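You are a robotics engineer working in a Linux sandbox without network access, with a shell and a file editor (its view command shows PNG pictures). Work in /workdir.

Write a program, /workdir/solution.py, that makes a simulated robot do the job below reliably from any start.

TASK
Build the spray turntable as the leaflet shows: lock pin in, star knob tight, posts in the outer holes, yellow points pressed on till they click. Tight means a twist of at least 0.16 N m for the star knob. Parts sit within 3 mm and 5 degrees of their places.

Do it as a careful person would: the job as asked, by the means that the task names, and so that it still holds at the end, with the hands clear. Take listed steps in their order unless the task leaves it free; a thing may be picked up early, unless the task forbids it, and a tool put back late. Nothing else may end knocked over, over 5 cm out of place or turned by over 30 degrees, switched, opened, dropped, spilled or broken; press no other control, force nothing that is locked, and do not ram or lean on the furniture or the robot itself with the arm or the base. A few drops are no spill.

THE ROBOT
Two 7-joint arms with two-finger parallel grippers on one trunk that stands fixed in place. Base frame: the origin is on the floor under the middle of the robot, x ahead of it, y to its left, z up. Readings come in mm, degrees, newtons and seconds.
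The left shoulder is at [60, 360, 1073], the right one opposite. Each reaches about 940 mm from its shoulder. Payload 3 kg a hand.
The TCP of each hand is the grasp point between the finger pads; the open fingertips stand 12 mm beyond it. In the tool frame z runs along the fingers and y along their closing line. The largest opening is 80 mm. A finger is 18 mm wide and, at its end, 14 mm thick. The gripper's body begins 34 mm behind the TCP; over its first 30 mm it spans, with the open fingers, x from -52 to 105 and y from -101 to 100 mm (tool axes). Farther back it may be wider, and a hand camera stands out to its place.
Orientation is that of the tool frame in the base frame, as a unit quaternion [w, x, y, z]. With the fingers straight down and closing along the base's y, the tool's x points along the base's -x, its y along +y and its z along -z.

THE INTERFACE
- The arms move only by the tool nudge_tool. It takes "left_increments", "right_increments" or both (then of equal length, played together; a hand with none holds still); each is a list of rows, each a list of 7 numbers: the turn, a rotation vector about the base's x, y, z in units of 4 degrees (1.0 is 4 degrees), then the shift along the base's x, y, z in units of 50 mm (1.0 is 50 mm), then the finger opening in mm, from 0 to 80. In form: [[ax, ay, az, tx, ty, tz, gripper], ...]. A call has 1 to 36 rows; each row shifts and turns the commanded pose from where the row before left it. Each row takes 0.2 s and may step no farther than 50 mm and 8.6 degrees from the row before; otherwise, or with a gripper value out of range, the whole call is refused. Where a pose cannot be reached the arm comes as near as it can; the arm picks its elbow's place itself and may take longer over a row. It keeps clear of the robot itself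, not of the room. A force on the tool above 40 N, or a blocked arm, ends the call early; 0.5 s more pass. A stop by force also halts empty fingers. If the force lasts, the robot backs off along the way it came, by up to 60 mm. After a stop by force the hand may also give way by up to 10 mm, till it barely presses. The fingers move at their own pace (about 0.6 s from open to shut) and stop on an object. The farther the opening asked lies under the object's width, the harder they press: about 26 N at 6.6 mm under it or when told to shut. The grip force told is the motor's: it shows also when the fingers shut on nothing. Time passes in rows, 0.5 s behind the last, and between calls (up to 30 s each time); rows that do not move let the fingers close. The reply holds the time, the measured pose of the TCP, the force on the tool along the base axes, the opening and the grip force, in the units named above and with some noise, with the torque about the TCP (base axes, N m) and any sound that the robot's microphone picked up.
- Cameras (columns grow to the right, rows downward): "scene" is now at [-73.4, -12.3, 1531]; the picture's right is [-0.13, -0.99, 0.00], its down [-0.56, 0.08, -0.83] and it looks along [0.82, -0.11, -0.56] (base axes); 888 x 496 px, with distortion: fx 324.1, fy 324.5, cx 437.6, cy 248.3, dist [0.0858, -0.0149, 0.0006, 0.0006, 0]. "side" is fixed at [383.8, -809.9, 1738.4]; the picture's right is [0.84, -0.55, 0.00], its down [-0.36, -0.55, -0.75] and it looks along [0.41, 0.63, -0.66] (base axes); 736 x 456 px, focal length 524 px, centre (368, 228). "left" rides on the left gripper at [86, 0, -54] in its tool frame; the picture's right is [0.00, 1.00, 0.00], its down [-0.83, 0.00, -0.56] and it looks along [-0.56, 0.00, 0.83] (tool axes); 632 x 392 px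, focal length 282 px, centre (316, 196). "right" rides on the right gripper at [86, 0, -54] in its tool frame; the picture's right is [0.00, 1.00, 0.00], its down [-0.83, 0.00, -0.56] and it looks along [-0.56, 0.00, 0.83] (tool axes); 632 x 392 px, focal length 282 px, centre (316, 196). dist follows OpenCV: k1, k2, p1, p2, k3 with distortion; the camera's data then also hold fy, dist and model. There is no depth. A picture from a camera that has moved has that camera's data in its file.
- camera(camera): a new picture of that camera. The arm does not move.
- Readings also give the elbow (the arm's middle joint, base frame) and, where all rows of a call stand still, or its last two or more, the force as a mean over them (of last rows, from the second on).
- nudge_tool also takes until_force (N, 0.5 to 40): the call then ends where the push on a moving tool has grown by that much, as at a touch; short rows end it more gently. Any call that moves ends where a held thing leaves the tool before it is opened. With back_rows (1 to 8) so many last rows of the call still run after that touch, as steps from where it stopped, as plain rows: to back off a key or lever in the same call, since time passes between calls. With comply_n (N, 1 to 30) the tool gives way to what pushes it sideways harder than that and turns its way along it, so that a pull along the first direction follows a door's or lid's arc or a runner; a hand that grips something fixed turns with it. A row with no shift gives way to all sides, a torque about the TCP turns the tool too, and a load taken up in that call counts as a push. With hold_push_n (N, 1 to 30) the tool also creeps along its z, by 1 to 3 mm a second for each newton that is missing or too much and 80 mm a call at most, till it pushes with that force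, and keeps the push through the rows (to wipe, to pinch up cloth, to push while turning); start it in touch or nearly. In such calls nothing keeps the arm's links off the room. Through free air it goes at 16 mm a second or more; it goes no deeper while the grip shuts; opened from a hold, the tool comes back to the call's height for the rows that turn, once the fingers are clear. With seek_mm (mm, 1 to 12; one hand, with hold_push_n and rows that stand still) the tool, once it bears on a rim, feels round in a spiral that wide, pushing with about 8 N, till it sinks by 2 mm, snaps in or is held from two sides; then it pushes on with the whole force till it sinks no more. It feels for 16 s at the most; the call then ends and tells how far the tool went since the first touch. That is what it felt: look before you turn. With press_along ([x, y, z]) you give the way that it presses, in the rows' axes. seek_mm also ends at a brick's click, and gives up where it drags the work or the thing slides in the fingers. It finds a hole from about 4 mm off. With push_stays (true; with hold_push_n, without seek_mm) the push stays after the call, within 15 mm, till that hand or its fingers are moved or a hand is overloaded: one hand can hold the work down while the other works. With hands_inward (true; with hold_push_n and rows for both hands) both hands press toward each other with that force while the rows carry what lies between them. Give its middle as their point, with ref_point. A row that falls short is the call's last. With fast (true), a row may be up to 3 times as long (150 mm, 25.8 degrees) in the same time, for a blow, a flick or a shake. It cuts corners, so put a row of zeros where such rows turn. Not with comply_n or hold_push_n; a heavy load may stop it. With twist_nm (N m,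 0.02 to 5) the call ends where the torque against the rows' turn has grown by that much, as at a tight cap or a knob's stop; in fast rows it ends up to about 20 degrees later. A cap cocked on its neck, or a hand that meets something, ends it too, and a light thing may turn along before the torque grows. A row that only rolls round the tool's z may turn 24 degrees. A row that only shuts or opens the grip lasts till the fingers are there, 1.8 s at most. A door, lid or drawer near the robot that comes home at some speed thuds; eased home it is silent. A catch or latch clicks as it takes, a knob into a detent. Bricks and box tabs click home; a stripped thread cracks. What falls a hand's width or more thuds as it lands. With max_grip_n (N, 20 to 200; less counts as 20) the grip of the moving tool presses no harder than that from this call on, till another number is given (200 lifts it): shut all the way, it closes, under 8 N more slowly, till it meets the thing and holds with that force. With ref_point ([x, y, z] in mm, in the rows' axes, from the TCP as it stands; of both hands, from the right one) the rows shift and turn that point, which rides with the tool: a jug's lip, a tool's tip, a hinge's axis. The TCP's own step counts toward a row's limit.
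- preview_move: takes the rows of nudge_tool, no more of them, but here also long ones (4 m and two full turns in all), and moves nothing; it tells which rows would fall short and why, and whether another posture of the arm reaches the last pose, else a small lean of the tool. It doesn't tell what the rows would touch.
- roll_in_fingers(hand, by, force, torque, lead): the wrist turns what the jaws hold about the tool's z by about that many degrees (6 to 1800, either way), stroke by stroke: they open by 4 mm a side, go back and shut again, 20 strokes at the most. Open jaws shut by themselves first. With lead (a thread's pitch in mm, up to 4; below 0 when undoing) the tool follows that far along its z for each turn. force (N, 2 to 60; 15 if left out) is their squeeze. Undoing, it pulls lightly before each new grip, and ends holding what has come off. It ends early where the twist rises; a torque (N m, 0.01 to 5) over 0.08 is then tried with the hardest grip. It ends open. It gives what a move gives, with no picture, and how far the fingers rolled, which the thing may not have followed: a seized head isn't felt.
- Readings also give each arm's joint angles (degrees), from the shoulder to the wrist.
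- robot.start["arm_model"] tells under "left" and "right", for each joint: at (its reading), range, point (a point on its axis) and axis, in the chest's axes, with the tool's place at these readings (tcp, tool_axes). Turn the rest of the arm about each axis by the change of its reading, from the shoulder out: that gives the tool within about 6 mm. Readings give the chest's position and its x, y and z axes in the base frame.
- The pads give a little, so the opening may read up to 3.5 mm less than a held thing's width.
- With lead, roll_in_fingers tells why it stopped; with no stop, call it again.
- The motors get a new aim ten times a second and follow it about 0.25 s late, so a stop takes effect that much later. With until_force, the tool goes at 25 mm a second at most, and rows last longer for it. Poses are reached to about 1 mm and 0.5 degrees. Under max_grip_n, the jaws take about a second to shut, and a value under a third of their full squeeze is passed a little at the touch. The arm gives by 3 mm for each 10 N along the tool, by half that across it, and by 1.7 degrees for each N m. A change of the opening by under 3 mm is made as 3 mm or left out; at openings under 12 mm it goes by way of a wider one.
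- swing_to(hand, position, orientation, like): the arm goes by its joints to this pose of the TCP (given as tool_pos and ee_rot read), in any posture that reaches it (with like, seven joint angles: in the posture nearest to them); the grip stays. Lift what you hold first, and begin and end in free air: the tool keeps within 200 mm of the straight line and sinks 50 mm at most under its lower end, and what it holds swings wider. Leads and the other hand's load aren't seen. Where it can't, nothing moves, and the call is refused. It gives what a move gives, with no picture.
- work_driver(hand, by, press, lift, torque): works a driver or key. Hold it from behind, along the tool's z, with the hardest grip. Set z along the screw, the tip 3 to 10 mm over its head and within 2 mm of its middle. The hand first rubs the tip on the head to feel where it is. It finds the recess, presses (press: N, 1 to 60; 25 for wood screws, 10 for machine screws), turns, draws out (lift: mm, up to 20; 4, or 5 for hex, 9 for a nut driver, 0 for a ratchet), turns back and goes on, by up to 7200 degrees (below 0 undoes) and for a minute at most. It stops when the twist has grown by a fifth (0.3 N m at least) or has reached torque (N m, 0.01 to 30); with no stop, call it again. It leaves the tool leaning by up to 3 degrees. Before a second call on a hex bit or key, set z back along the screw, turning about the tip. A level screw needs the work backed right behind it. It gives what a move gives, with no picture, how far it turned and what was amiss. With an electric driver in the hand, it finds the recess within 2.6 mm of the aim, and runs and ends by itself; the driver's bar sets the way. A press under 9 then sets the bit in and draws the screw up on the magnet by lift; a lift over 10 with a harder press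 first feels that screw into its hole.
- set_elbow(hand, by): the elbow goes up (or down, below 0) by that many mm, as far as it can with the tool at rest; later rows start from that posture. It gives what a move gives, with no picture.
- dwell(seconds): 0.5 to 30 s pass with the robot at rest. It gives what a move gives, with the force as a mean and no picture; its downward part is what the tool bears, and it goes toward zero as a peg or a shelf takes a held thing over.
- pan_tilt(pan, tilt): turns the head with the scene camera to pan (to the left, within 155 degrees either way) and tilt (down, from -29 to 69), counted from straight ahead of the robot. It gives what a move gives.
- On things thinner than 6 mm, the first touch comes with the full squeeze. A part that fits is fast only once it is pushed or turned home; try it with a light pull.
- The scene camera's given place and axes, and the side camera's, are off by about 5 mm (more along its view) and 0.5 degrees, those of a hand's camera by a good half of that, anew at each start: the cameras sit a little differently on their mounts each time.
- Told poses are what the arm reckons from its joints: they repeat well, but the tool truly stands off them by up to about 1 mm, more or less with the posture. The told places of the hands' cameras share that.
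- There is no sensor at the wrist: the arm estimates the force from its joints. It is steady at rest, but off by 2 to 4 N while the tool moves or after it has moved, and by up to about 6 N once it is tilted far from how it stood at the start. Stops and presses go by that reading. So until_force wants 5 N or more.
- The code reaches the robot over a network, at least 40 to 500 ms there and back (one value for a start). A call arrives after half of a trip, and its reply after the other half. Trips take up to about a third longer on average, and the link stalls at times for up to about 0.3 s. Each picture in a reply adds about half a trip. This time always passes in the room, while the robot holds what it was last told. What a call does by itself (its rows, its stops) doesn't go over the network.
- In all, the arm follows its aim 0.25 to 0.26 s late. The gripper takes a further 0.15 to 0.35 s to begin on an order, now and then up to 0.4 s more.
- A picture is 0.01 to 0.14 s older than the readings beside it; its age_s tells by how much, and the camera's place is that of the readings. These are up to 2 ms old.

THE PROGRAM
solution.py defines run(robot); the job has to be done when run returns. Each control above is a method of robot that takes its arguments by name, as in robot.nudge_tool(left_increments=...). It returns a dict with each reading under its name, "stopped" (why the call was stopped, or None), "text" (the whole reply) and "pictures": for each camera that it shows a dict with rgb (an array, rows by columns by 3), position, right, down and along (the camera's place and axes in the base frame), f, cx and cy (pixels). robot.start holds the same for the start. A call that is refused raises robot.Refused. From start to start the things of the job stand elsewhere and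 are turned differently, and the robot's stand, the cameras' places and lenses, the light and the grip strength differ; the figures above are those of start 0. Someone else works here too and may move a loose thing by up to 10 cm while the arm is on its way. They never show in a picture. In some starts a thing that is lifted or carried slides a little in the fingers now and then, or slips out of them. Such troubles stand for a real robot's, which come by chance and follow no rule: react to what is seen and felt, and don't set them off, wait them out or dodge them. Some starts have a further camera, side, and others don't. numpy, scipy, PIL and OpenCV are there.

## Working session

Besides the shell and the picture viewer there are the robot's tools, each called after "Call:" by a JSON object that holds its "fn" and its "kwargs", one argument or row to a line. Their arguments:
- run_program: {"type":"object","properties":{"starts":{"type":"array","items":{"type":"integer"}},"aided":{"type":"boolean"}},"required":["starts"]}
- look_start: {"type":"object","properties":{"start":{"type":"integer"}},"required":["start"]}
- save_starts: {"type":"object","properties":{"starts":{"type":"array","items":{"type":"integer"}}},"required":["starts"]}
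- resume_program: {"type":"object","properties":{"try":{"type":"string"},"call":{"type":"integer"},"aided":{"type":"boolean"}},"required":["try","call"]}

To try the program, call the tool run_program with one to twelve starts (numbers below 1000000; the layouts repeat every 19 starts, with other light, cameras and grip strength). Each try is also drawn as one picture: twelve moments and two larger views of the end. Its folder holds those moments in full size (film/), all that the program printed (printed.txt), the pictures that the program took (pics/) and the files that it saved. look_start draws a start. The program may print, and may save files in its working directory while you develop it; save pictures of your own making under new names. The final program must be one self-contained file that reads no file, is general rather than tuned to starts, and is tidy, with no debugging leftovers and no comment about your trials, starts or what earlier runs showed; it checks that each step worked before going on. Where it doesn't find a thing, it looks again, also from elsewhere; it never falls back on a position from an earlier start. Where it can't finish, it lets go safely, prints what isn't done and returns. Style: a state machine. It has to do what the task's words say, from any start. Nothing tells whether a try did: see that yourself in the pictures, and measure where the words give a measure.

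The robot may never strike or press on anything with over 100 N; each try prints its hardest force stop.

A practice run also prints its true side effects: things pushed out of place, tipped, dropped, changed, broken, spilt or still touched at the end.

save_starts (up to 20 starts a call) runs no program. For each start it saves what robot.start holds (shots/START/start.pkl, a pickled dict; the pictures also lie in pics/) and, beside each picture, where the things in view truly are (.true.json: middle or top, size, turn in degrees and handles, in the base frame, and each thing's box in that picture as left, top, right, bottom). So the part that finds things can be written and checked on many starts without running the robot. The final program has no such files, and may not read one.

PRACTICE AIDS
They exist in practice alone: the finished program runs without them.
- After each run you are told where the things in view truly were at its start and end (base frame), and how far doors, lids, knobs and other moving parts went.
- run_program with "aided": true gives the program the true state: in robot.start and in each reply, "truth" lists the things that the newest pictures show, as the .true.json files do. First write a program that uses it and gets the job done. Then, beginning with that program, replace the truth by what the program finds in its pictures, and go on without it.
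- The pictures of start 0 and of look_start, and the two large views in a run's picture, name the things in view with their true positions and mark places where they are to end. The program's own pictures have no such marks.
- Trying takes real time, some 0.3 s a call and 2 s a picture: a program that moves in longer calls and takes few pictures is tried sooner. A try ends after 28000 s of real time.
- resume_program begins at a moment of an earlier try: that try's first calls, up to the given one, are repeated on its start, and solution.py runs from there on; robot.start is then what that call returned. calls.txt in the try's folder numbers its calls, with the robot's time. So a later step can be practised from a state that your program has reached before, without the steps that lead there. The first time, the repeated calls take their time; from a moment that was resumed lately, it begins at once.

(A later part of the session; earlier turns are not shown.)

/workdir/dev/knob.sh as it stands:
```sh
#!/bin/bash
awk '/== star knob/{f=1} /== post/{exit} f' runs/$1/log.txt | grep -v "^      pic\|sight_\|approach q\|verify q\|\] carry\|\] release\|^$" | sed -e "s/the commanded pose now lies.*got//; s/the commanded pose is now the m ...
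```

```bash
cd /workdir && cat src/30_kit.py
```

```text
# ----------------------------------------------------------------------------
# The kit. The base's frame lies on the board under the spindle, with the red
# socket at 225 degrees; the parts' frames have z along their holes or axles.
# ----------------------------------------------------------------------------

DOWN = turn(y=180)
SAME = np.eye(4)
SOCKET = turn(z=225) @ shift(73)
BASE_RADIUS, BASE_TOP = 95.0, 16.0
THREAD_PITCH, THREAD_START, KNOB_HOME = 1.25, 94.0, 86.0


def base_shape():
    shape = Shape().round([(95, 4), (95, 14.2), (94.4, BASE_TOP)], rings=(2,))
    side = [(11, 16), (11, 40.7), (5.2, 40.7), (3.3, 38), (3.3, 29.5)]
    cheek = side + [(-y, z) for y, z in side[::-1]]
    for angle, xs in itertools.product(range(0, 360, 90), ((50.5, 55.5), (68.5, 73.5))):
        at = turn(z=angle)
        for x in xs:
            shape.loop([(x, y, z) for y, z in cheek], at)
        for y, z in cheek:
            shape.line((xs[0], y, z), (xs[1], y, z), at)
        shape.box(xs, (-11, 11), (16, 29.5), at, False)
        shape.box(xs, (4, 11), (16, 40.7), at, False).box(xs, (-11, -4), (16, 40.7), at, False)
    shape.round([(6, 16), (6, 80)], rings=(0,)).round([(4, 80), (4, 96), (3.2, 97.4)], rings=(2,))
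    shape.round([(9, 16), (9, 40.3)], rings=(0, 1), at=SOCKET).ring(4.2, 40.5, SOCKET)
    return shape.loop([(60.7, -23.2, 16.2), (75, -23.2, 16.2), (75, 23.2, 16.2), (60.7, 23.2, 16.2)], turn(z=135))


def platter_shape():
    shape = Shape().round([(80, 0), (80, 8)], rings=(0, 1)).box((-26, 26), (-26, 26), (8, 18)).ring(11.4, 18)
    for x, y in itertools.product(((13, 26), (-26, -13)), ((10.5, 26), (-26, -10.5))):
        shape.box(x, y, (18, 35.7))
    for at in (turn(z=45), turn(z=225)):
        notch = [(80, -4.4, 8), (67.6, -4.4, 8), (67.6, 4.4, 8), (80, 4.4, 8)]
        for a, b in zip(notch, notch[1:]):
            shape.line(a, b, at)
    return shape


def bar_shape(length, width, holes, notch, web):
    """An arm of the cross; between its halves only the web (from z, to z) is left."""
    shape, half = Shape(), width / 2
    for at in (SAME, turn(z=180)):
        shape.box((notch, length / 2), (-half, half), (0, 18), at, False)
        cut = [(0, web[0]), (notch, web[0]), (notch, 0)] if web[0] else [(0, 0)]
        top = [(notch, 18), (notch, web[1]), (0, web[1])] if web[1] < 18 else [(0, 18)]
        side = cut + [(length / 2, 0), (length / 2, 18)] + top
        for y, (a, b) in itertools.product((-half, half), zip(side, side[1:])):
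            shape.line((a[0], y, a[1]), (b[0], y, b[1]), at)
        for x, z in side[1:-1]:
            shape.line((x, -half, z), (x, half, z), at)
        for x in holes:
            shape.ring(4.2, 18, at @ shift(x)).ring(4.2, 0, at @ shift(x))
    return shape.box((-notch, notch), (-half, half), web, edges=False).ring(6.3, web[1]).ring(6.3, web[0])


def knob_shape():
    shape = Shape().round([(10, 0), (10.8, 1), (11, 14.5)], rings=(1,))
    rim = [toward(a) * (18 + 1.7 * math.cos(math.radians(6 * a))) for a in range(0, 360, 6)]
    for z in (14.5, 26.55):
        shape.loop([p + UP * z for p in rim])
    for angle in (0, 60, 120):
        lobes = [(19.5, -2), (19.5, 2), (14, 7.7), (-14, 7.7), (-19.5, 2), (-19.5, -2), (-14, -7.7), (14, -7.7)]
        shape.prism(lobes, (14.5, 26.55), turn(z=angle))
    return shape


def block(half, height):
    return Shape().box((-half, half), (-half, half), (0, height))


def turns(step):
    return [turn(z=a) for a in range(0, 360, step)]


def both_ways(spins, middle):
    return spins + [spin @ shift(z=middle) @ turn(y=180) @ shift(z=-middle) for spin in spins]


@dataclass
class Hold:
    """A tool may point down the frame's z, tilted about its y, and close along that y on a line of the part."""
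    cost: float
    frame: np.ndarray
    width: float
    line: tuple
    tilts: range = range(-140, 141, 10)


def by_the_sides(width, waist, costs, yaw=0):
    """Holds at several heights, each with its cost, on the waist that reaches from one z to another."""
    return [Hold(cost, shift(z=z) @ turn(z=yaw), width, (waist[0] * UP, waist[1] * UP)) for z, cost in costs.items()]


def by_the_ends(low, high, radius, tilts=range(1)):
    middle = (low + high) / 2
    return [Hold(3, shift(z=middle) @ turn(x=90), high - low, ((0, -radius, middle), (0, radius, middle)), tilts)]


def along_bar(width):
    return [Hold(x / 20 + z / 6 - 4.4, shift(x, 0, z), width, ((x, 0, 0), (x, 0, 18)), range(-40, 41, 10))
            for x in (42, 55, 70) for z in (14, 17)]


@dataclass(eq=False)
class Kind:
    """A sort of part.

    spins turn the part into itself; doubts hardly change its outline. It can lie at its leans.
    lead is the way from its first touch to its seat; the hand may stop by slack short of that
    seat, or let it go by drop above it; one that catches does so within that slack. It is handed
    out on a stand, raised. Its tail, from the origin on, lacks its colour.
    """
    name: str
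    shape: Shape
    colour: str
    width: float
    holds: list
    spins: list
    leans: tuple
    lead: float
    slack: float = 2.5
    drop: float = 0.0
    catches: bool = False
    stand: Shape = None
    raised: float = 0.0
    tail: float = 0.0
    doubts: list = field(default_factory=grid)

    def __post_init__(self):
        poses = [turn(x=lean) for lean in self.leans]
        self.rests = [raised(pose, -carry(pose, self.shape.corners())[:, 2].min()) for pose in poses]
        self.middle = (self.shape.corners().min(0) + self.shape.corners().max(0)) / 2
        self.size = np.linalg.norm(self.shape.corners() - self.middle, axis=1).max()
        self.is_round = len(self.spins) > 12


def alike(kind, a, b, distance, degrees):
    """Whether two poses of a part differ by no more than this, apart from turns into itself."""
    cosine = max(np.trace(a[:3, :3].T @ b[:3, :3] @ spin[:3, :3]) - 1 for spin in kind.spins) / 2
    near = np.linalg.norm(carry(a, kind.middle) - carry(b, kind.middle)) <= distance
    return near and cosine >= math.cos(math.radians(degrees))


BASE = Kind("base", base_shape(), "blue", 0, [], [SAME], (0,), lead=0)
ROLLER = Kind(
    "roller", Shape().round([(13.2, -6), (14, -5.2), (14, 5.2), (13.2, 6)], rings=(1, 2))
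    .round([(2.2, -15), (2.85, -14.4), (2.85, 14.4), (2.2, 15)], rings=(0, 3)),
    "white", 28, [Hold(0, turn(y=90), 28, (-5.2 * UP, 5.2 * UP), range(-80, 81, 10))] + by_the_ends(-15, 15, 2),
    both_ways(turns(10), 0), (90, 39.3), lead=23, slack=3, drop=9)
BUSHING = Kind(
    "bushing", Shape().round([(10.3, 0), (10.8, 0.5), (10.8, 39.5), (10.3, 40)], rings=(1, 2))
    .ring(6.1, 40).ring(6.1, 0),
    "bronze", 22, by_the_sides(22, (0.5, 39.5), {40: 0, 35: 0.3, 28: 1, 20: 1.5}) + by_the_ends(0, 40, 10),
    both_ways(turns(15), 20), (0, 90), lead=81, drop=25)
PLATTER = Kind(
    "platter", platter_shape(), "steel", 52,
    [hold for yaw in (0, 90) for hold in by_the_sides(52, (8, 35.7), {22: 0, 25: 0.3}, yaw)],
    turns(180), (0,), lead=51, catches=True, doubts=grid(rz=range(0, 180, 6)))
PIN = Kind(
    "lock pin", Shape().round([(2.2, 0), (3.85, 4), (3.85, 29.8)], rings=(0,))
    .round([(8.9, 29.8), (8.9, 44.2), (7.05, 46)], rings=(0, 2)),
    "red", 18, by_the_sides(18, (30, 44.2), {43: 0, 38: 0.3, 33: 1}),
    turns(15), (100, 90, 180), lead=30, stand=block(14, 31), raised=1, tail=30)
LONG_ARM = Kind(
    "long arm", bar_shape(300, 24, (95, 132), 10.5, (0, 9)), "beech", 24, along_bar(24),
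    turns(180), (0, 90, 180), lead=33, drop=12, doubts=grid(x=range(-140, 141, 7)))
SHORT_ARM = Kind(
    "short arm", bar_shape(220, 20, (60, 94), 12.5, (9, 18)), "walnut", 20, along_bar(20),
    turns(180), (0, 90, 180), lead=33, drop=12, doubts=grid(x=range(-49, 50, 7)))
WASHER = Kind(
    "washer", Shape().round([(14.5, 0), (14.7, 0.2), (14.7, 3.8), (14.5, 4)], rings=(1, 2)).ring(4.2, 4).ring(4.2, 0),
    "steel", 30, by_the_sides(30, (0.4, 3.6), {7: 0, 9.7: 1.5}),
    both_ways(turns(15), 2), (0,), lead=15, drop=9, stand=block(8, 7), raised=7)
KNOB = Kind(
    "star knob", knob_shape(), "black", 36,
    by_the_sides(36, (14, 26.8), {23: 0, 20: 0.3, 15: 2}) + by_the_sides(40, (14, 26.8), {20: 6}, 90)
    + [hold for yaw in (0, 30) for hold in by_the_sides(22, (0, 14), {3: 3}, yaw)]
    + by_the_ends(0, 26.8, 9, range(0, 60, 15)),
    turns(60), (0, 62, 90, 180, 105), lead=4, slack=2, doubts=grid(rz=range(0, 60, 15)))
POST = Kind(
    "post", Shape().round([(2.7, 0), (3.9, 2), (3.9, 14)])
    .round([(10, 14.4), (10, 34.4), (8.5, 35.8)], rings=(0, 1))
    .round([(3.9, 35.8), (3.9, 41.5), (2.8, 44)], rings=(2,)),
    "black", 20, by_the_sides(20, (14.2, 34.4), {29: 0, 32: 0.5, 25: 0.3, 21: 0.6}) + by_the_ends(0, 44, 2.5),
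    turns(15), (90,), lead=14, slack=1.8, stand=block(14, 15), raised=1)
CONE = Kind(
    "point", Shape().round([(12, 0), (12, 12.8), (0.9, 34)], rings=(0,)),
    "yellow", 24, by_the_sides(24, (0, 12.8), {13: 0, 10: 0.2, 6: 0.6}) + by_the_ends(0, 34, 1),
    turns(15), (0, 90, 117.6), lead=8, slack=3)
CHOCKS = block(14, 1.5)
KINDS = (PLATTER, ROLLER, KNOB, POST, CONE, PIN, BUSHING, WASHER, LONG_ARM, SHORT_ARM)


@dataclass(eq=False)
class Part:
    """A thing on the bench; once it is mounted, its pose is counted from its host."""
    kind: Kind
    local: np.ndarray
    host: "Part" = None

    @property
    def pose(self):
        return self.local if self.host is None else self.host.pose @ self.local

    @property
    def middle(self):
        return carry(self.pose, self.kind.middle)


@dataclass(eq=False)
class Step:
    """A picture of the leaflet: a part goes to its seat on the part of an earlier step."""
    name: str
    kind: Kind
    host: "Step"
    seat: np.ndarray
    part: Part = None
    tries: int = 0
    begun: bool = False  # a part has been brought over the seat
    threaded: bool = False  # the knob has been felt to follow its thread
    secured: bool = False  # the knob is tight, or the point has clicked

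    @property
    def place(self):
        return self.host.part.pose @ self.seat

    @property
    def home(self):
        """Where the part ends up on its host; for the knob that is at the end of the thread."""
        return shift(z=KNOB_HOME) if self.kind is KNOB else self.seat

    @property
    def final(self):
        return self.host.part.pose @ self.home

    def holds(self, pose, height):
        """Whether a part in this pose sits in its seat, by no more than the height above it."""
        offset = carry(pose, self.kind.middle) - carry(self.final, self.kind.middle)
        spins_freely = self.kind in (KNOB, PLATTER)
        upright = alike(self.kind, pose, self.final, 99, 31 if spins_freely else 9)
        upright = upright and (lean_of(pose) < 8 or not spins_freely)
        return upright and np.linalg.norm(offset[:2]) < 3.5 and -3 < offset[2] < height


def leaflet_steps(base):
    foot = Step("base", BASE, None, SAME, base)
    platter = Step("platter on the bushing", PLATTER, foot, shift(z=46))
    long_arm = Step("long arm in the hub", LONG_ARM, platter, shift(z=18) @ turn(z=90))
    short_arm = Step("short arm in the hub", SHORT_ARM, platter, shift(z=18))
    holes = [(short_arm, 94), (long_arm, 132), (long_arm, -132), (short_arm, -94)]
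    posts = [Step(f"post {i + 1} in its outer hole", POST, arm, shift(x, 0, 4)) for i, (arm, x) in enumerate(holes)]
    forks = [turn(z=angle) @ shift(62, 0, 32) @ turn(y=90) for angle in (0, 90, 270, 180)]
    return [
        *(Step(f"roller {i + 1} in its fork", ROLLER, foot, seat) for i, seat in enumerate(forks)),
        Step("bushing on the spindle", BUSHING, foot, shift(z=BASE_TOP)),
        platter,
        Step("lock pin in", PIN, foot, SOCKET @ shift(z=24)),
        long_arm,
        short_arm,
        Step("washer on the spindle", WASHER, foot, shift(z=82)),
        Step("star knob tight", KNOB, foot, shift(z=THREAD_START)),
        *posts,
        *(Step(f"point {i + 1} clicked on", CONE, post, shift(z=36)) for i, post in enumerate(posts)),
    ]
```

```bash
cd /workdir && ls runs | tail -30; ls runs/019_start52 | grep -v pkl; for s in 38 39 43 56 57 40 46; do echo "--- $s"; dev/knob.sh 019_start$s 30 | grep -v "approach\|grasp\|align\|insert\|choose"; done
```

```text
017_start28
017_start29
017_start30
017_start31
017_start33
017_start35
018_start38
018_start39
018_start40
018_start41
018_start43
018_start44
018_start46
018_start49
018_start51
018_start52
018_start54
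018_start55
019_start38
019_start39
019_start40
019_start43
019_start46
019_start52
019_start56
019_start57
019_start59
019_start61
019_start62
019_start64
calls.txt
film
film.png
log.txt
pics
printed.txt
solution.py
--- 38
91.1/-0.02 91.8/0.00 90.7/0.18 90.2/0.03 91.3/-0.09 89.6/0.02 90.2/0.01 90.4/0.03 89.9/-0.01 90.0/-0.04 89.3/0.01 89.4/0.03 88.9/0.00 88.8/0.00 89.1/0.03 88.4/0.18 89.1/0.02 87.9/0.11 88.8/0.03 88.1/0.04 87.9/-0.05 87.3/0.13 87.2/0.04 87.7/0.00 87.2/0.03 87.2/-0.07 86.6/0.02 86.5/-0.11 86.9/0.12 86.3/0.03 85.8/0.04 86.1/0.02 86.1/0.04 86.0/-0.03 85.1/0.01 85.4/0.03 85.5/-0.09 85.0/0.04 84.9/0.01 84.9/0.03 84.0/0.03 85.1/-0.13 
 #527 ['row 8 (left hand): TWIST; '] [754.5, -84.7, 1083.9] [0.9, -0.4, -1.7]
84.0/0.24 
 #531 ['row 2 (left hand): TWIST; '] [754.5, -84.7, 1084.0] [1.7, -1.9, -1.2]
84.0/0.18 
 #535 ['row 2 (left hand): TWIST; '] [754.6, -84.7, 1084.0] [2.9, -0.3, 0.3]
83.9/0.25 
 #539 ['row 2 (left hand): TWIST; '] [754.5, -84.6, 1083.9] [2.1, 0.3, -1.1]
83.9/0.20 
 #543 ['row 2 (left hand): TWIST; '] [754.5, -84.6, 1083.9] [1.3, 0.7, -0.8]
83.9/0.24 
 #547 ['row 2 (left hand): TWIST; '] [754.5, -84.6, 1083.9] [2.1, -1.0, 0.1]
84.0/0.19 
 #551 ['row 3 (left hand): TWIST; '] [754.6, -84.5, 1083.9] [-1.8, 1.2, 0.4]
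84.0/0.23 
 #555 ['row 2 (left hand): TWIST; '] [754.2, -85.3, 1084.1] [-3.2, 2.6, 0.4]
84.1/0.25 
 #559 ['row 2 (left hand): TWIST; '] [754.1, -85.2, 1084.1] [0.4, 0.8, 1.5]
84.0/0.27 
 #563 ['row 2 (left hand): TWIST; '] [754.1, -85.2, 1084.1] [-0.4, 3.1, 0.0]
84.4/0.22 
 #567 ['row 2 (left hand): TWIST; '] [754.2, -85.2, 1084.3] [-2.1, 2.1, -0.2]
84.3/0.26 
 #571 ['row 2 (left hand): TWIST; '] [754.2, -85.2, 1084.3] [-1.3, -1.1, -1.5]
84.2/0.22 
--- 39
 #353 ["row 8 (left hand): TOUCH; "] [604.6, -35.1, 1093.5] [-1.1, 0.8, 1.5]
92.8/-0.03 93.0/0.00 92.3/-0.04 91.6/-0.04 91.4/-0.02 89.9/-0.03 91.7/-0.05 87.1/-0.01 88.1/-0.02 88.1/0.00 86.8/-0.01 
 #408 ['row 33 (left hand): TWIST; '] [597.7, -35.6, 1086.9] [0.6, -0.4, 0.5]
87.0/0.24 
 #412 ['row 4 (left hand): TWIST; '] [602.9, -33.6, 1085.8] [-1.1, 0.6, 0.1]
85.8/0.22 
 #416 ['row 5 (left hand): TWIST; '] [599.7, -36.5, 1086.1] [-1.1, 2.2, 0.7]
85.8/0.28 
 #420 ['row 2 (left hand): TWIST; '] [599.9, -36.4, 1086.3] [0.0, 1.8, 1.0]
86.3/0.30 
the knob holds against 0.30 N m
[421 t898 c0.6] tighten 
done: star knob tight
[424 t900 c0.1] verify 
--- 43
 #386 ["row 9 (left hand): TOUCH; "] [755.1, -84.4, 1091.1] [1.0, 0.1, 0.9]
90.8/0.03 91.0/0.00 91.1/0.05 90.2/0.05 90.7/0.01 89.9/0.04 90.2/0.01 89.7/-0.06 90.0/0.04 89.9/-0.01 89.0/0.00 89.3/0.04 89.4/-0.15 88.6/0.10 88.9/-0.01 88.5/0.03 88.8/-0.02 88.1/0.01 88.2/0.00 87.9/0.05 87.4/0.00 87.8/0.01 87.7/0.02 87.4/0.03 87.1/0.05 86.8/-0.01 86.7/0.03 86.6/0.08 86.3/-0.02 86.3/0.02 85.7/0.03 86.0/0.03 86.0/0.00 85.7/0.05 85.7/0.04 85.0/0.03 84.9/0.17 85.1/-0.10 84.4/0.04 84.9/0.04 84.2/0.00 84.7/-0.28 
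 #556 ['row 4 (left hand): TWIST; '] [754.5, -84.2, 1084.3] [0.7, 0.3, 0.5]
84.3/0.05 
 #560 ['row 4 (left hand): TWIST; '] [754.6, -84.1, 1084.3] [0.5, 0.5, 1.0]
84.3/0.17 
 #564 ['row 3 (left hand): TWIST; '] [754.7, -84.0, 1084.3] [1.2, 1.3, -0.1]
84.3/0.30 
the knob holds against 0.30 N m
[565 t980 c0.8] tighten 
done: star knob tight
[568 t982 c0.2] verify 
--- 56
 #362 ["row 9 (left hand): TOUCH; "] [705.5, -84.2, 1093.5] [1.0, 1.0, 0.6]
93.2/-0.02 93.6/0.01 92.7/0.03 93.5/0.02 93.1/-0.04 92.7/-0.03 91.9/0.00 
 #392 ['row 8 (left hand): TWIST; '] [705.3, -84.6, 1092.3] [0.4, 0.2, -0.6]
92.3/-0.04 92.2/0.03 92.2/0.01 92.2/-0.03 91.5/-0.05 91.3/-0.04 91.7/-0.01 91.7/-0.05 90.7/-0.04 91.7/-0.06 90.0/0.00 90.9/0.01 90.8/-0.10 
 #444 ['row 10 (left hand): TWIST; '] [705.8, -85.1, 1090.2] [-0.1, -0.2, -0.6]
90.2/0.01 90.4/0.03 89.6/-0.03 90.2/0.00 89.3/-0.07 89.5/-0.03 89.7/-0.01 88.7/0.03 89.6/0.00 88.8/-0.02 88.0/0.00 88.6/0.03 88.0/-0.04 88.8/0.04 88.2/-0.02 87.7/0.02 87.5/-0.02 87.3/0.04 
 #516 ['row 8 (left hand): TWIST; '] [705.6, -84.7, 1087.8] [-0.7, 0.8, 0.5]
87.8/0.01 87.5/0.11 86.9/-0.05 86.7/-0.07 87.2/-0.06 
 #536 ['row 10 (left hand): TWIST; '] [705.6, -84.9, 1086.0] [2.6, -2.6, 0.3]
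86.1/0.35 
 #540 ['row 4 (left hand): TWIST; '] [705.4, -84.4, 1086.4] [1.4, 0.2, -1.8]
86.3/0.46 
the knob holds against 0.46 N m
[541 t969 c0.9] tighten 
done: star knob tight
[544 t971 c0.1] verify 
--- 57
 #358 ["row 9 (left hand): TOUCH; "] [754.7, -84.5, 1094.0] [-5.6, 3.5, 4.6]
93.8/-0.02 93.8/0.03 94.1/0.02 93.2/-0.17 93.1/-0.02 93.3/0.03 93.1/0.07 92.6/0.03 92.9/0.03 92.3/-0.09 92.9/0.04 91.5/-0.07 92.3/-0.15 91.6/0.04 92.1/0.02 91.1/-0.13 91.3/0.06 91.4/0.04 91.4/0.02 90.2/0.02 
 #440 ['row 10 (left hand): TWIST; '] [754.4, -83.8, 1090.9] [-1.7, -0.4, 2.0]
90.9/0.01 90.8/0.04 90.1/0.04 90.4/0.04 90.5/-0.02 89.9/-0.15 89.4/0.01 90.1/0.03 89.5/0.04 89.0/-0.05 89.1/0.01 88.7/-0.02 89.1/-0.08 88.9/0.02 88.9/0.04 87.5/0.03 88.5/-0.28 88.3/0.03 87.4/0.03 87.6/0.02 87.6/0.03 87.2/-0.06 87.6/-0.22 
 #532 ['row 3 (left hand): TWIST; '] [753.7, -84.4, 1087.8] [1.5, 0.5, 2.3]
87.8/0.35 
the knob holds against 0.35 N m
[533 t1050 c0.9] tighten 
done: star knob tight
[536 t1053 c0.1] verify 
--- 40
 #342 ["row 8 (right hand): TOUCH; "] [296.5, -558.6, 1094.2] [-0.8, -1.8, 2.7]
94.8/0.00 92.5/-0.01 93.1/0.01 92.8/-0.06 91.7/-0.02 91.3/0.11 90.4/0.06 90.1/0.04 88.8/0.03 88.8/-0.12 87.9/-0.15 
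 #398 ['row 3 (right hand): TWIST; '] [295.2, -558.3, 1088.4] [2.2, 1.2, 0.7]
88.4/0.16 
 #402 ['row 2 (right hand): TWIST; '] [295.3, -558.2, 1088.5] [2.4, -0.4, 0.2]
88.4/0.23 
 #406 ['row 2 (right hand): TWIST; '] [295.3, -558.2, 1088.5] [2.7, -0.2, 0.4]
88.5/0.22 
 #410 ['row 2 (right hand): TWIST; '] [295.5, -558.5, 1088.6] [-1.4, -1.3, 2.3]
88.6/0.14 
 #414 ['row 2 (right hand): TWIST; '] [295.5, -558.5, 1088.6] [-1.2, -0.8, 0.6]
88.6/0.47 
the knob holds against 0.47 N m
[415 t958 c0.6] tighten 
done: star knob tight
[418 t962 c0.1] verify 
--- 46
 #707 ["row 8 (left hand): TOUCH; "] [754.3, -85.3, 1090.5] [0.9, -2.1, 1.3]
90.2/-0.13 90.7/0.02 90.2/0.03 89.8/0.04 89.8/0.03 89.7/0.00 89.7/-0.04 89.0/0.11 89.5/0.03 88.7/0.04 88.6/0.00 88.7/0.07 88.9/0.04 87.8/0.04 88.2/0.01 88.5/0.00 88.0/0.02 87.4/0.05 87.4/-0.01 87.5/-0.03 86.9/0.03 87.2/0.07 86.9/0.00 86.6/0.07 86.1/0.07 87.1/0.01 85.6/-0.01 86.1/0.06 86.2/0.04 85.7/0.04 84.9/-0.02 85.9/-0.01 84.7/0.00 85.7/-0.03 84.5/-0.03 84.9/0.00 84.4/0.02 84.2/0.04 83.8/0.01 83.7/0.03 84.3/0.00 84.2/-0.13 
 #877 ['row 5 (left hand): TWIST; '] [753.9, -85.1, 1083.2] [1.1, -2.3, -0.8]
83.1/0.16 
 #881 ['row 3 (left hand): TWIST; '] [754.0, -85.0, 1083.2] [1.5, -2.0, -0.1]
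83.1/0.23 
 #885 ['row 3 (left hand): TWIST; '] [754.1, -84.9, 1083.1] [-2.6, -0.2, -1.1]
83.2/0.27 
 #889 ['row 3 (left hand): TWIST; '] [753.9, -84.5, 1083.1] [-1.9, -2.6, -1.0]
83.1/0.28 
 #893 ['row 2 (left hand): TWIST; '] [754.1, -85.1, 1083.6] [-3.5, 3.1, -0.3]
83.6/0.23 
 #897 ['row 2 (left hand): TWIST; '] [754.1, -85.1, 1083.7] [0.6, -2.5, 1.5]
83.6/0.26 
 #901 ['row 2 (left hand): TWIST; '] [754.0, -85.1, 1083.7] [-0.7, -1.9, -0.1]
83.7/0.46 
the knob holds against 0.46 N m
[902 t1574 c0.9] tighten 
done: star knob tight
[905 t1576 c0.2] verify 
```

```bash
cd /workdir && for s in 52 59 61 62 64; do echo "--- $s"; dev/knob.sh 019_start$s 26 | cut -c1-420; done
```

```text
--- 52
[312 t544 c0.6] choose == star knob tight: right cost 0.0 grip [ 0. 0. 23.] yaw 30 lean 0 -> yaw 60 lean 0 mounting True
[317 t561 c0.3] approach 
[325 t574 c0.0] grasp w 34.0 gf 34 q [ 25. 38. 24. 77. -16. 68. 20.]
[334 t586 c0.2] align inhand [ 0.05 0.01 0.08 0.14 -1.38 0.19] seat [-0.26 -0.79 -0.02]
 #335 ["row 9 (right hand): TOUCH; "] [604.9, -137.0, 1097.0] [-0.5, 0.5, 1.1]
 #336 SEEK ['the right : [0.2, 2.2, -3.4]', 'row 3 (right hand): SANK; '] [605.3, -135.2, 1093.8] [0.6, -0.6, 0.9]
[337 t595 c0.1] insert inhand [ 0.08 0.03 0.14 0.1 -2.6 0.21] seat [-0.26 -0.79 -0.02] at [0.7 1.59 0.23] q [ 0. 8. 24. 106. -4. 68. -35.]
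93.2/-0.05 94.0/0.00 92.4/0.00 92.4/0.02 90.8/-0.05 90.5/-0.02 89.8/0.00 89.9/0.00 88.4/0.03 87.9/0.00 87.3/-0.15 88.0/-0.27 
 #397 ['row 33 (right hand): TWIST; '] [602.1, -147.6, 1087.1] [0.6, -1.3, 1.5]
86.8/-0.08 
tighten: the fingers stopped at 0.0 mm, not at 36
[402 t886 c0.0] recover 
[414 t904 c10.3] survey 
 star knob [ 58.73 -71.74 20.71] lean 105 
 SEARCH star knob 0.00; star knob 0.03; star knob 0.43; star knob 0.16; star knob 0.02; star knob 0.37; point 0.12; point 0.06; point 0.17; point 0.14 missing ['point']
 base [ 605.02 -135.63 976.46] yaw -0.02 left [ 1.66 -1.13 3.65 -0.13 0.07 -0.03] right [-0.79 -4.46 0.73 -0.14 0.07 0.21]
[458 t976 c7.0] survey 
 point [ -28.26 -212.36 17. ] lean 0 
 SEARCH point 0.86 missing []
 base [ 605.02 -135.63 976.46] yaw -0.02 left [ 1.66 -1.13 3.65 -0.13 0.07 -0.03] right [-0.79 -4.46 0.73 -0.14 0.07 0.21]
[458 t976 c0.1] choose 
no grasp suits the star knob as it lies
[458 t976 c0.2] drag 
[470 t996 c8.5] survey 
 SEARCH star knob 0.00; star knob 0.00; star knob 0.00; star knob 0.00; star knob 0.00; star knob 0.00 missing ['star knob']
 base [ 605.02 -135.63 976.46] yaw -0.02 left [ 1.66 -1.13 3.65 -0.13 0.07 -0.03] right [-0.79 -4.46 0.73 -0.14 0.07 0.21]
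--- 59
[293 t505 c0.6] choose == star knob tight: right cost 0.1 grip [ 0. 0. 23.] yaw -15 lean 0 -> yaw 15 lean 0 mounting True
approach: the star knob is not where it was
[297 t514 c0.0] recover 
[309 t529 c1.0] survey 
 star knob [ 31.5 215.26 13.28] lean 0 
 SEARCH star knob 0.79 missing []
 base [ 297.7 -558.74 976.06] yaw -44.95 right [ 2.12 -1.99 3.06 -0.3 -0.2 0.13]
[309 t529 c0.1] choose == star knob tight: right cost 0.6 grip [ 0. 0. 23.] yaw -36 lean 0 -> yaw 15 lean 0 mounting True
[312 t534 c0.2] approach 
[319 t546 c0.0] grasp w 34.0 gf 32 q [-76. -39. 65. 146. 41. 60. -4.]
[328 t558 c0.1] align inhand [-0.08 -0.05 -0.14 -0.02 -1.14 0.01] seat [ 0.01 0.07 -0.01]
 #329 ["row 9 (right hand): TOUCH; "] [298.3, -558.2, 1092.7] [-0.2, 0.7, 1.7]
[330 t560 c0.0] insert inhand [-0.05 -0.05 -0.1 -0.03 -1.97 0.01] seat [ 0.01 0.07 -0.01] at [ 1.11 0.55 -0.25] q [-65. -49. 22. 155. 16. 73. -70.]
92.4/-0.05 91.3/0.00 91.6/0.12 91.3/-0.12 90.7/-0.06 89.7/-0.07 89.3/-0.17 87.7/-0.26 
 #370 ['row 3 (right hand): TWIST; '] [296.6, -554.4, 1088.8] [3.6, 4.1, 0.1]
88.8/-0.09 
 #374 ['row 9 (right hand): TWIST; '] [304.3, -556.2, 1088.5] [3.6, 3.1, 1.2]
88.3/-0.15 
 #378 ['row 13 (right hand): TWIST; '] [301.6, -556.6, 1087.9] [-1.2, 8.9, -3.9]
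tighten: the part has left the fingers
[380 t760 c0.0] recover 
[394 t780 c6.6] survey 
 SEARCH point 0.23; point 0.00; point 0.00; point 0.22; point 0.03; point 0.00 missing ['point']
 base [ 297.7 -558.74 976.06] yaw -44.95 right [ 2.12 -1.99 3.06 -0.3 -0.2 0.13]
[434 t837 c7.4] survey 
 point [ -28.31 -211.6 17. ] lean 0 
--- 61
[373 t613 c0.6] choose == star knob tight: left cost 0.0 grip [ 0. 0. 23.] yaw -30 lean 0 -> yaw 0 lean 0 mounting True
[376 t618 c0.2] approach 
[382 t627 c0.0] grasp w 34.1 gf 27 q [ 26. 5. -12. 123. 1. 52. -16.]
[387 t633 c0.1] align inhand [-0.08 -0.1 -0.12 0.02 -1.09 0.01] seat [-0.55 0.14 -0.03]
[389 t636 c0.0] insert inhand [-0.05 -0.07 -0.09 -0.03 -1.89 0.03] seat [-0.55 0.14 -0.03] at [0.78 0.12 0.65] q [42. 22. -8. 85. 4. 74. 34.]
93.4/-0.04 94.1/-0.03 93.8/-0.15 92.7/-0.05 91.5/0.14 90.9/0.05 90.7/-0.09 89.1/0.00 89.3/0.14 
 #434 ['row 10 (left hand): TWIST; '] [605.0, -34.8, 1088.4] [-1.0, 1.4, 1.1]
88.4/0.19 
 #438 ['row 3 (left hand): TWIST; '] [605.1, -34.8, 1088.3] [-1.2, 0.1, -0.6]
88.3/-0.06 
 #442 ['row 2 (left hand): TWIST; '] [605.1, -34.8, 1088.3] [-0.3, -0.6, -0.1]
88.3/-0.02 
 #446 ['row 2 (left hand): TWIST; '] [605.1, -34.8, 1088.3] [0.0, -0.3, 0.6]
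88.3/-0.07 
 #450 ['row 2 (left hand): TWIST; '] [605.1, -34.7, 1088.3] [0.3, 1.3, 0.6]
88.3/-0.08 
 #454 ['row 2 (left hand): TWIST; '] [605.2, -34.6, 1088.3] [0.3, 1.2, 1.5]
88.3/-0.10 
 #458 ['row 2 (left hand): TWIST; '] [605.3, -34.5, 1088.3] [0.2, 0.1, 0.4]
88.2/-0.54 
 #462 ['row 2 (left hand): TWIST; '] [605.4, -34.3, 1088.2] [-0.9, -0.5, 1.5]
88.2/-0.43 
 #466 ['row 2 (left hand): TWIST; '] [605.3, -34.5, 1088.2] [-2.0, 0.4, 2.3]
88.2/-0.59 
 #470 ['row 2 (left hand): TWIST; '] [605.3, -34.5, 1088.2] [-1.0, -0.4, 1.4]
88.2/-0.12 
--- 62
[338 t669 c0.6] choose == star knob tight: left cost 6.6 grip [ 0. 0. 20.] yaw -30 lean 20 -> yaw 0 lean 20 mounting True
[341 t676 c0.2] approach 
[346 t686 c0.0] grasp w 34.5 gf 42 q [ 14. 24. 0. 104. 9. 34. -22.]
[355 t700 c0.2] align inhand [-0.08 0.05 -0.12 0.02 -0.91 -0. ] seat [ 0.67 0.13 -0.05]
 #356 ["row 9 (left hand): TOUCH; "] [755.0, -84.3, 1089.9] [-1.2, 1.1, -0.4]
[357 t703 c0.2] insert inhand [ 0.07 -0.02 0.1 -0.14 -2.72 0.11] seat [ 0.67 0.13 -0.05] at [-0.08 0.24 0.09] q [38. 50. -7. 46. -6. 69. 35.]
89.7/0.01 90.1/-0.01 89.3/0.01 89.6/-0.03 89.2/-0.06 89.0/0.07 89.2/0.06 88.9/-0.04 89.0/-0.03 87.9/0.04 88.3/0.03 88.7/-0.18 88.8/0.00 88.4/-0.05 88.0/-0.06 87.0/-0.18 87.7/-0.10 88.1/-0.06 87.8/-0.05 86.6/-0.02 88.0/-0.05 86.0/-0.02 86.8/0.08 86.2/0.07 86.0/0.05 86.6/0.07 85.6/-0.02 85.8/0.07 85.5/-0.01 86.4/-0.01 84.8/0.03 85.7/0.02 85.3/0.06 85.1/0.04 
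 #494 ['row 6 (left hand): TWIST; '] [754.0, -85.3, 1084.7] [1.4, 1.0, 0.7]
84.6/0.01 84.7/0.03 85.8/0.03 83.9/-0.01 84.8/0.00 84.4/0.04 84.5/0.03 84.2/0.04 84.5/0.10 83.9/-0.02 84.4/-0.03 83.3/-0.08 82.7/-0.03 83.8/-0.11 82.6/0.05 84.4/-0.08 83.3/-0.10 83.0/-0.13 84.0/-0.08 83.4/-0.13 83.9/-0.11 83.3/-0.07 83.2/-0.08 83.7/-0.04 83.7/-0.01 83.3/0.03 83.2/0.02 83.9/0.08 83.2/0.02 83.2/-0.03 84.0/0.00 82.9/0.05 84.1/-0.01 83.0/-0.04 84.0/-0.09 83.1/-0.02 84.0/-0.02 83.7/-0.08 
 #646 ['row 4 (left hand): TWIST; '] [756.8, -85.3, 1082.8] [0.8, -1.0, 0.2]
82.9/0.02 82.8/-0.03 84.2/-0.03 83.4/0.00 83.6/-0.11 
tighten: the knob does not get tight
[664 t1486 c0.0] recover 
[694 t1540 c9.6] survey 
 star knob [ 0.13 -0.5 102.24] lean 1 
 SEARCH missing []
 base [752.03 -80.82 975.76] yaw -5.63 left [ 0.68 3.2 4.06 0.33 0.02 -0.12] right [ 3.43 1.59 -4.92 -0.04 -0.03 0.04]
[694 t1540 c0.1] choose == star knob tight: right cost 1.4 grip [ 0. 0. 23.] yaw 60 lean 11 -> yaw 60 lean 11 mounting True
[697 t1550 c0.2] approach 
[701 t1559 c0.0] grasp w 33.9 gf 42 q [-121. -48. 116. 71. 51. 79. -60.]
89.1/0.16 87.8/-0.10 86.9/-0.11 
 #714 ['row 8 (right hand): TWIST; '] [752.5, -80.9, 1086.9] [-1.8, -1.7, 0.0]
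86.9/-0.06 
 #718 ['row 5 (right hand): TWIST; '] [752.3, -81.3, 1086.8] [-2.7, 0.7, 0.3]
86.8/0.03 
 #722 ['row 2 (right hand): TWIST; '] [752.4, -81.2, 1086.7] [-0.5, 1.0, -0.4]
--- 64
[329 t554 c0.6] choose == star knob tight: left cost 1.2 grip [ 0. 0. 23.] yaw -30 lean 10 -> yaw -0 lean 10 mounting True
[332 t560 c0.2] approach 
[343 t575 c0.0] grasp w 33.9 gf 30 q [ 10. 11. 7. 118. 1. 41. -13.]
[349 t583 c0.2] align inhand [-0.03 -0.08 -0.04 -0.04 -1.32 0.03] seat [-0.15 0.09 -0.01]
[351 t586 c0.2] insert inhand [ 0.02 -0.1 0.03 -0.06 -2.69 0.04] seat [-0.15 0.09 -0.01] at [ 0.27 -0.1 0.49] q [ 32. 32. 9. 71. -11. 70. 42.]
93.5/-0.02 94.0/-0.01 93.1/-0.01 91.7/0.01 
 #368 ['row 7 (left hand): TWIST; '] [643.7, -90.4, 1092.6] [-1.0, 3.9, 0.9]
92.7/-0.04 91.8/-0.29 
 #376 ['row 9 (left hand): TWIST; '] [643.5, -85.7, 1090.9] [0.3, -0.4, 1.3]
90.9/0.00 90.8/0.02 
 #384 ['row 9 (left hand): TWIST; '] [645.3, -86.6, 1091.0] [1.3, 0.8, 2.1]
90.9/-0.04 90.6/-0.31 
 #392 ['row 26 (left hand): TWIST; '] [649.5, -87.6, 1090.8] [1.1, -1.3, 1.7]
90.9/-0.02 89.4/0.03 
tighten: the fingers stopped at 26.3 mm, not at 36
[401 t769 c0.0] recover 
[417 t794 c9.2] survey 
 star knob [ 166.01 -397.5 42.82] lean 156 
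 SEARCH star knob 0.00; star knob 0.00; star knob 0.29; star knob 0.00; star knob 0.32; star knob 0.38 missing []
 base [654.73 -85.2 976.3 ] yaw -0.18 left [-2. -2.25 -3.1 -0.22 -0.29 0.33] right [ 1.28 -3.32 -1.09 0.12 -0.18 0.3 ]
[417 t794 c1.9] choose == star knob tight: right cost 49.6 grip [ 0. 4.21 16.46] yaw -67 lean 30 -> yaw 45 lean 40 mounting False
approach: the star knob is not where it was
[421 t814 c0.0] recover 
[433 t826 c10.7] survey 
 SEARCH star knob 0.14; star knob 0.15; star knob 0.10; star knob 0.15; star knob 0.16; star knob 0.12 missing ['star knob']
 base [654.73 -85.2 976.3 ] yaw -0.18 left [-2. -2.25 -3.1 -0.22 -0.29 0.33] right [ 1.28 -3.32 -1.09 0.12 -0.18 0.3 ]
```

```bash
cd /workdir && sed -n 350,372p runs/019_start64/calls.txt | cut -c1-260; cat runs/019_start64/printed.txt | tail -30 | cut -c1-200; ls runs/019_start64/*.pkl | grep "/[su]" | tr '\n' ' ' | sed 's/runs.019_start64.//g'
```

```text
350 585.8 s nudge_tool
351 586.0 s camera
352 591.2 s nudge_tool
353 593.3 s nudge_tool
354 599.0 s nudge_tool
355 600.8 s nudge_tool
356 610.7 s nudge_tool
357 613.0 s nudge_tool
358 618.7 s nudge_tool
359 620.6 s nudge_tool
360 628.3 s nudge_tool
361 630.4 s nudge_tool
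362 636.1 s nudge_tool
363 637.9 s nudge_tool
364 645.2 s nudge_tool
365 647.8 s nudge_tool
366 653.5 s nudge_tool
367 655.3 s nudge_tool
368 657.9 s nudge_tool
369 659.6 s nudge_tool
370 660.5 s nudge_tool
371 662.4 s nudge_tool
372 670.7 s nudge_tool
tighten: the fingers stopped at 26.3 mm, not at 36
approach: the star knob is not where it was
carry: the part has left the fingers
no grasp suits the star knob as it lies
the knob holds against 0.29 N m
verify: the post is not seen to be home
no grasp suits the post as it lies
no grasp suits the point as it lies
no grasp suits the point as it lies
no grasp suits the point as it lies
no grasp suits the point as it lies
no grasp suits the point as it lies
no grasp suits the point as it lies
no grasp suits the point as it lies
no grasp suits the point as it lies
no grasp suits the point as it lies
no grasp suits the point as it lies
no grasp suits the point as it lies
no grasp suits the point as it lies
no grasp suits the point as it lies
no grasp suits the point as it lies
giving up: point 4 clicked on did not work in 14 tries
not done: point 4 clicked on
s062.pkl s088.pkl s1040.pkl s1052.pkl s1064.pkl s1078.pkl s113.pkl s1135.pkl s1147.pkl s1159.pkl s1171.pkl s1227.pkl s1239.pkl s1251.pkl s1263.pkl s135.pkl s167.pkl s192.pkl s220.pkl s254.pkl s282.pkl s306.pkl s329.pkl s417.pkl s477.pkl s563.pkl s575.pkl s667.pkl s695.pkl s746.pkl s766.pkl s787.pkl s812.pkl s844.pkl s869.pkl s901.pkl s930.pkl s960.pkl s972.pkl s984.pkl u036.pkl u1040.pkl u1052.pkl u1064.pkl u1078.pkl u1135.pkl u1147.pkl u1159.pkl u1171.pkl u1227.pkl u1239.pkl u1251.pkl u401.pkl u421.pkl u433.pkl u495.pkl u563.pkl u722.pkl u796.pkl u832.pkl u960.pkl u972.pkl u984.pkl 
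```

```bash
cd /workdir && cat src/50_room.py src/10_geometry.py
```

```text
# ----------------------------------------------------------------------------
# Room to move: heights over the bench, the arms' reach, and ways between poses
# ----------------------------------------------------------------------------

BOARD_X, BOARD_Y = (-145, 215), (-430, 430)
LEAFLET = Shape().prism([(131, 0), (305, 0), (305, 314), (280, 314), (131, 60)], (-210, 210), turn(x=90))
OUT_OF_REACH = 50.0


class Room:
    """The height of the things on the bench, as a grid in the base's frame."""
    CELL = 1.5
    CORNER = np.array([-330.0, -660.0])
    COUNT = (500, 880)
    TO_GRID = np.diag([1 / CELL, 1 / CELL, 1, 1]) @ shift(*-CORNER)

    def __init__(self, bench, things, fenced=True):
        self.bench = bench
        x, y = (self.CORNER[i] + self.CELL * np.arange(self.COUNT[i]) for i in (0, 1))
        self.cells = np.stack(np.broadcast_arrays(x[:, None], y, 0.0), -1)
        off_board = np.maximum(np.abs(y) - BOARD_Y[1] - 15, x[:, None] - BOARD_X[1] - 15)
        self.heights = np.where(off_board > 80, 160, np.maximum(0.4 * off_board, 0)).astype(np.float32)
        self.heights[(x < BOARD_X[0] - 30) | (not fenced)] = 0
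        for shape, pose in things:
            for solid in Shape().add(shape, inverse(bench) @ pose, edges=False).solids:
                self._stack(*solid)
        self.grown = {0: self.heights}

    def _stack(self, normals, offsets, corners):
        low = np.maximum((corners.min(0)[:2] - self.CORNER) // self.CELL, 0).astype(int)
        high = np.maximum((corners.max(0)[:2] - self.CORNER) // self.CELL + 2, 0).astype(int)
        patch = np.s_[low[0]:high[0], low[1]:high[1]]
        feet = self.cells[patch]
        tops = spans(normals, offsets, feet.reshape(-1, 3), 2)[1]
        self.heights[patch] = np.fmax(self.heights[patch], tops.reshape(feet.shape[:2]))

    def grown_by(self, margin):
        if margin not in self.grown:
            self.grown[margin] = cv2.dilate(self.heights, np.ones((2 * round(margin / self.CELL) + 1,) * 2))
        return self.grown[margin]

    def over(self, points, margin=0):
        """How far points of the robot's frame lie over the highest thing within the margin."""
        x, y, z = carry(self.TO_GRID @ inverse(self.bench), points).T
        i, j = (np.clip(np.round(v).astype(int), 0, count - 1) for v, count in zip((x, y), self.COUNT))
        return z - self.grown_by(margin)[i, j]

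    def lift(self, poses, points, margin=0):
        """How far each pose has to rise for the points to be clear; below 0 where they are."""
        local = np.float32(self.TO_GRID @ inverse(self.bench) @ np.reshape(poses, (-1, 4, 4)))
        points, lifts = np.float32(np.c_[points, np.ones(len(points))].T), [np.zeros(0)]
        for first in range(0, len(local), 100):
            x, y, z = (local[first:first + 100, axis] @ points for axis in range(3))
            under = cv2.remap(self.grown_by(margin), y, x, cv2.INTER_NEAREST, borderMode=cv2.BORDER_REPLICATE)
            lifts.append((under - z).max(1))
        return np.concatenate(lifts)


class Reach:
    """How hard it is for an arm to hold its tool at poses, from a model of its wrist."""
    TOOL_LENGTH, WRIST_OFFSET = 207.0, 88.0
    MOST_LEAN = 75

    def __init__(self, model, chest):
        self.shoulder = chest + model["point"][0]
        self.roll_range = model["range"][6]
        self.roll_sense = math.copysign(1, np.dot(model["axis"][6], model["tool_axes"][2]))

    def wrist(self, poses, room):
        """The last joint's angle, the place of the wrist, and how far that has to rise to be clear."""
        x, z = poses[:, :3, 0], poses[:, :3, 2]
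        flange = poses[:, :3, 3] - self.TOOL_LENGTH * z
        back = self.shoulder - flange
        back = unit(back - z * (back * z).sum(1, keepdims=True))
        angle = self.roll_sense * np.degrees(np.arctan2((np.cross(back, x) * z).sum(1), (back * x).sum(1)))
        middle, place = np.mean(self.roll_range), flange + self.WRIST_OFFSET * back
        depth = 85 + 60 * np.abs(np.cross(back, z)[:, 2])
        return wrap(angle - middle) + middle, place, depth - room.over(place, 60)

    def strain(self, poses, room, farthest=708):
        poses = np.reshape(poses, (-1, 4, 4))
        roll, wrist, lift = self.wrist(poses, room)
        stretch = np.linalg.norm(wrist - self.shoulder, axis=1)
        spare = np.minimum(roll - self.roll_range[0], self.roll_range[1] - roll)
        lean = np.degrees(np.arccos(np.clip(-poses[:, 2, 2], -1, 1)))
        beyond = np.max([stretch - farthest, 235 - stretch, 14 - spare, lean - self.MOST_LEAN, lift - 0.1], axis=0)
        cost = (np.maximum(stretch - 660, 0) / 30) ** 2 + (np.maximum(310 - stretch, 0) / 40) ** 2
        cost += (np.maximum(50 - spare, 0) / 30) ** 2 + (roll / 200) ** 2 + (lean / 20) ** 2 + lean / 40
        return cost + (beyond > 0) * (OUT_OF_REACH + beyond)


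def leaning(yaw, lean):
    """The tool turned by yaw and then leant by a level rotation vector."""
    return turn(lean[0], lean[1]) @ turn(z=yaw) @ DOWN


def yaw_and_lean(tool):
    axis = np.cross(-UP, tool[:3, 2])
    lean = unit(axis) * math.degrees(math.atan2(np.linalg.norm(axis), -tool[2, 2]))
    return yaw_of(turn(*-lean) @ tool @ DOWN), lean


def route(room, reach, start, end, points):
    """Poses that lead from above start to above end, with the points clear of the room."""
    (yaw, lean), (end_yaw, end_lean) = yaw_and_lean(start), yaw_and_lean(end)
    a, b = start[:3, 3], end[:3, 3]
    inward = unit((reach.shoulder - (a + b) / 2) * (1, 1, 0))
    short_way = wrap(end_yaw - yaw)
    options = []
    for swing, bow in itertools.product((short_way, short_way - math.copysign(360, short_way)), (0, 70, 150, -70)):
        length = max(np.linalg.norm(b - a) + 2 * abs(bow), 3 * abs(swing), 3 * np.linalg.norm(end_lean - lean))
        t = np.linspace(0, 1, int(length / 12) + 2)
        poses = np.array([leaning(yaw + s * swing, lean + s * (end_lean - lean)) for s in t])
        poses[:, :3, 3] = a + t[:, None] * (b - a) + np.sin(math.pi * t)[:, None] * bow * inward
        z = poses[:, 2, 3] + np.maximum(room.lift(poses, points, 4.5), reach.wrist(poses, room)[2]).clip(0)
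        z = (z - 0.8 * length * np.abs(t - t[:, None])).max(1)
        poses[:, 2, 3] = np.minimum(np.maximum.accumulate(z), np.maximum.accumulate(z[::-1])[::-1])
        off_table = BOARD_X[0] + 50 - carry(inverse(room.bench), poses[:, :3, 3])[:, 0].min()
        cost = reach.strain(poses, room).max() + length / 200 + z.max() / 60 + max(off_table, 0) / 10
        options.append((cost, poses))
    return min(options, key=lambda option: option[0])[1]


def viewpoints(reach, room, target, yaw, distance):
    """The easiest pose from which the hand's camera sees a point past the fingers, and its cost."""
    out = heading(target - reach.shoulder)
    poses, costs = [], []
    for swing, lean, farther in itertools.product((0, 25, -25, 50, -50), range(-20, 41, 10), (0, 40, 80)):
        tool = leaning(yaw + swing, lean * toward(out - 90))
        seen = carry(CAMERA, (distance + farther) * unit([0, -0.15, 1]))
        tool[:3, 3] = target - tool[:3, :3] @ seen
        poses.append(tool)
        costs.append(abs(swing) / 20 + farther / 40)
    costs = np.array(costs) + reach.strain(poses, room)
    low = np.array(poses)[:, 2, 3] < room.bench[2, 3] + 150
    costs += OUT_OF_REACH * (low | (room.lift(poses, hand_points(80, 20, 20)) > 0))
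    return poses[costs.argmin()], costs.min()
import functools
import itertools
import math
from dataclasses import dataclass, field

import cv2
import numpy as np
from scipy.spatial.transform import Rotation

# ----------------------------------------------------------------------------
# Poses (4 x 4, mm and degrees)
# ----------------------------------------------------------------------------

UP = np.array([0.0, 0.0, 1.0])


def unit(v):
    v = np.asarray(v, float)
    return v / (np.linalg.norm(v, axis=-1, keepdims=True) + 1e-12)


def wrap(angle, period=360.0):
    return (angle + period / 2) % period - period / 2


def heading(v):
    return math.degrees(math.atan2(v[1], v[0]))


def toward(angle):
    return np.array([math.cos(math.radians(angle)), math.sin(math.radians(angle)), 0.0])


def shift(x=0.0, y=0.0, z=0.0):
    pose = np.eye(4)
    pose[:3, 3] = x, y, z
    return pose


def turn(x=0.0, y=0.0, z=0.0):
    """The turn by a rotation vector."""
    pose = np.eye(4)
    pose[:3, :3] = cv2.Rodrigues(np.radians([float(x), float(y), float(z)]))[0]
    return pose


def twist(v):
    """A shift (v[:3]) with a turn (v[3:])."""
    pose = turn(*v[3:6])
    pose[:3, 3] = v[:3]
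    return pose


def inverse(pose):
    out = np.eye(4)
    out[:3, :3] = pose[:3, :3].T
    out[:3, 3] = -pose[:3, :3].T @ pose[:3, 3]
    return out


def carry(pose, points):
    return np.asarray(points, float) @ pose[:3, :3].T + pose[:3, 3]


def rotation_between(a, b):
    """The rotation vector, in the outer frame, that turns pose a into pose b."""
    return np.degrees(Rotation.from_matrix(b[:3, :3] @ a[:3, :3].T).as_rotvec())


def yaw_of(pose):
    return heading(pose[:3, 0])


def lean_of(pose):
    return math.degrees(math.acos(np.clip(pose[2, 2], -1, 1)))


def gap(a, b):
    """The level distance of two poses."""
    return float(np.linalg.norm(a[:2, 3] - b[:2, 3]))


def raised(pose, by):
    return shift(z=by) @ pose


def nudged(pose, x, y, z, yaw):
    """A pose shifted, and turned about the upright through its origin."""
    out = turn(z=yaw) @ pose
    out[:3, 3] = pose[:3, 3] + (x, y, z)
    return out


def about(point, yaw):
    """The turn about the upright through a point."""
    return shift(*point) @ turn(z=yaw) @ shift(*-point)


def grid(x=(0,), y=(0,), z=(0,), rx=(0,), ry=(0,), rz=(0,)):
    """All twists with these values."""
    return list(itertools.product(x, y, z, rx, ry, rz))


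def blend(a, b, t):
    pose = turn(*(t * rotation_between(a, b))) @ a
    pose[:3, 3] = (1 - t) * a[:3, 3] + t * b[:3, 3]
    return pose
```

```bash
cd /workdir && grep -l "roll_in_fingers" runs/*/solution.py src_v*/* dev/* 2>/dev/null | head -20; grep -h -i "roll" runs/00*/printed.txt runs/00*/log.txt runs/01[0-2]*/log.txt 2>/dev/null | grep -v -i "roller" | cut -c1-330 | head -40; grep -n "OPEN_BY\|LET_GO_BY =\|STROKE" src/[1-5]*.py | head
```

```text
runs/007_start1/solution.py
roll t 355.4 p [604.9, -35.2, 1090.7] rv [ -1.44   0.36 179.65] F [-0.3, -0.5, 0.4] T [0.16, -0.01, 0.05] w 59.2 gf 0.1 stop None
['fingers rolled: 1080.0', 'strokes: 7']
roll t 425.1 p [605.0, -35.0, 1088.5] rv [ -0.13   0.27 108.39] F [-0.2, -1.3, 1.2] T [0.4, -0.07, -0.08] w 60.2 gf 0.0 stop None
['fingers rolled: 970.0', 'strokes: 6']
roll t 476.1 p [604.8, -35.4, 1087.4] rv [  -0.84    0.42 -124.46] F [-0.2, -0.6, 1.1] T [0.31, -0.2, -0.06] w 60.2 gf 0.1 stop the twist at the wrist rose to the torque asked for
['fingers rolled: 456.0', 'strokes: 5', 'stopped: the twist at the wrist rose to the torque asked for']
src/55_plan.py:5:OPEN_BY, LET_GO_BY = 14, 8
src/55_plan.py:7:STROKE = 60
src/55_plan.py:93:    def station(self, place, budget, spare=OPEN_BY, rise=LOOK_FROM, drops=(0,), strokes=(0,)):
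src/55_plan.py:120:                               (0, -STROKE / 2, -STROKE) if kind is KNOB else (0,))
```

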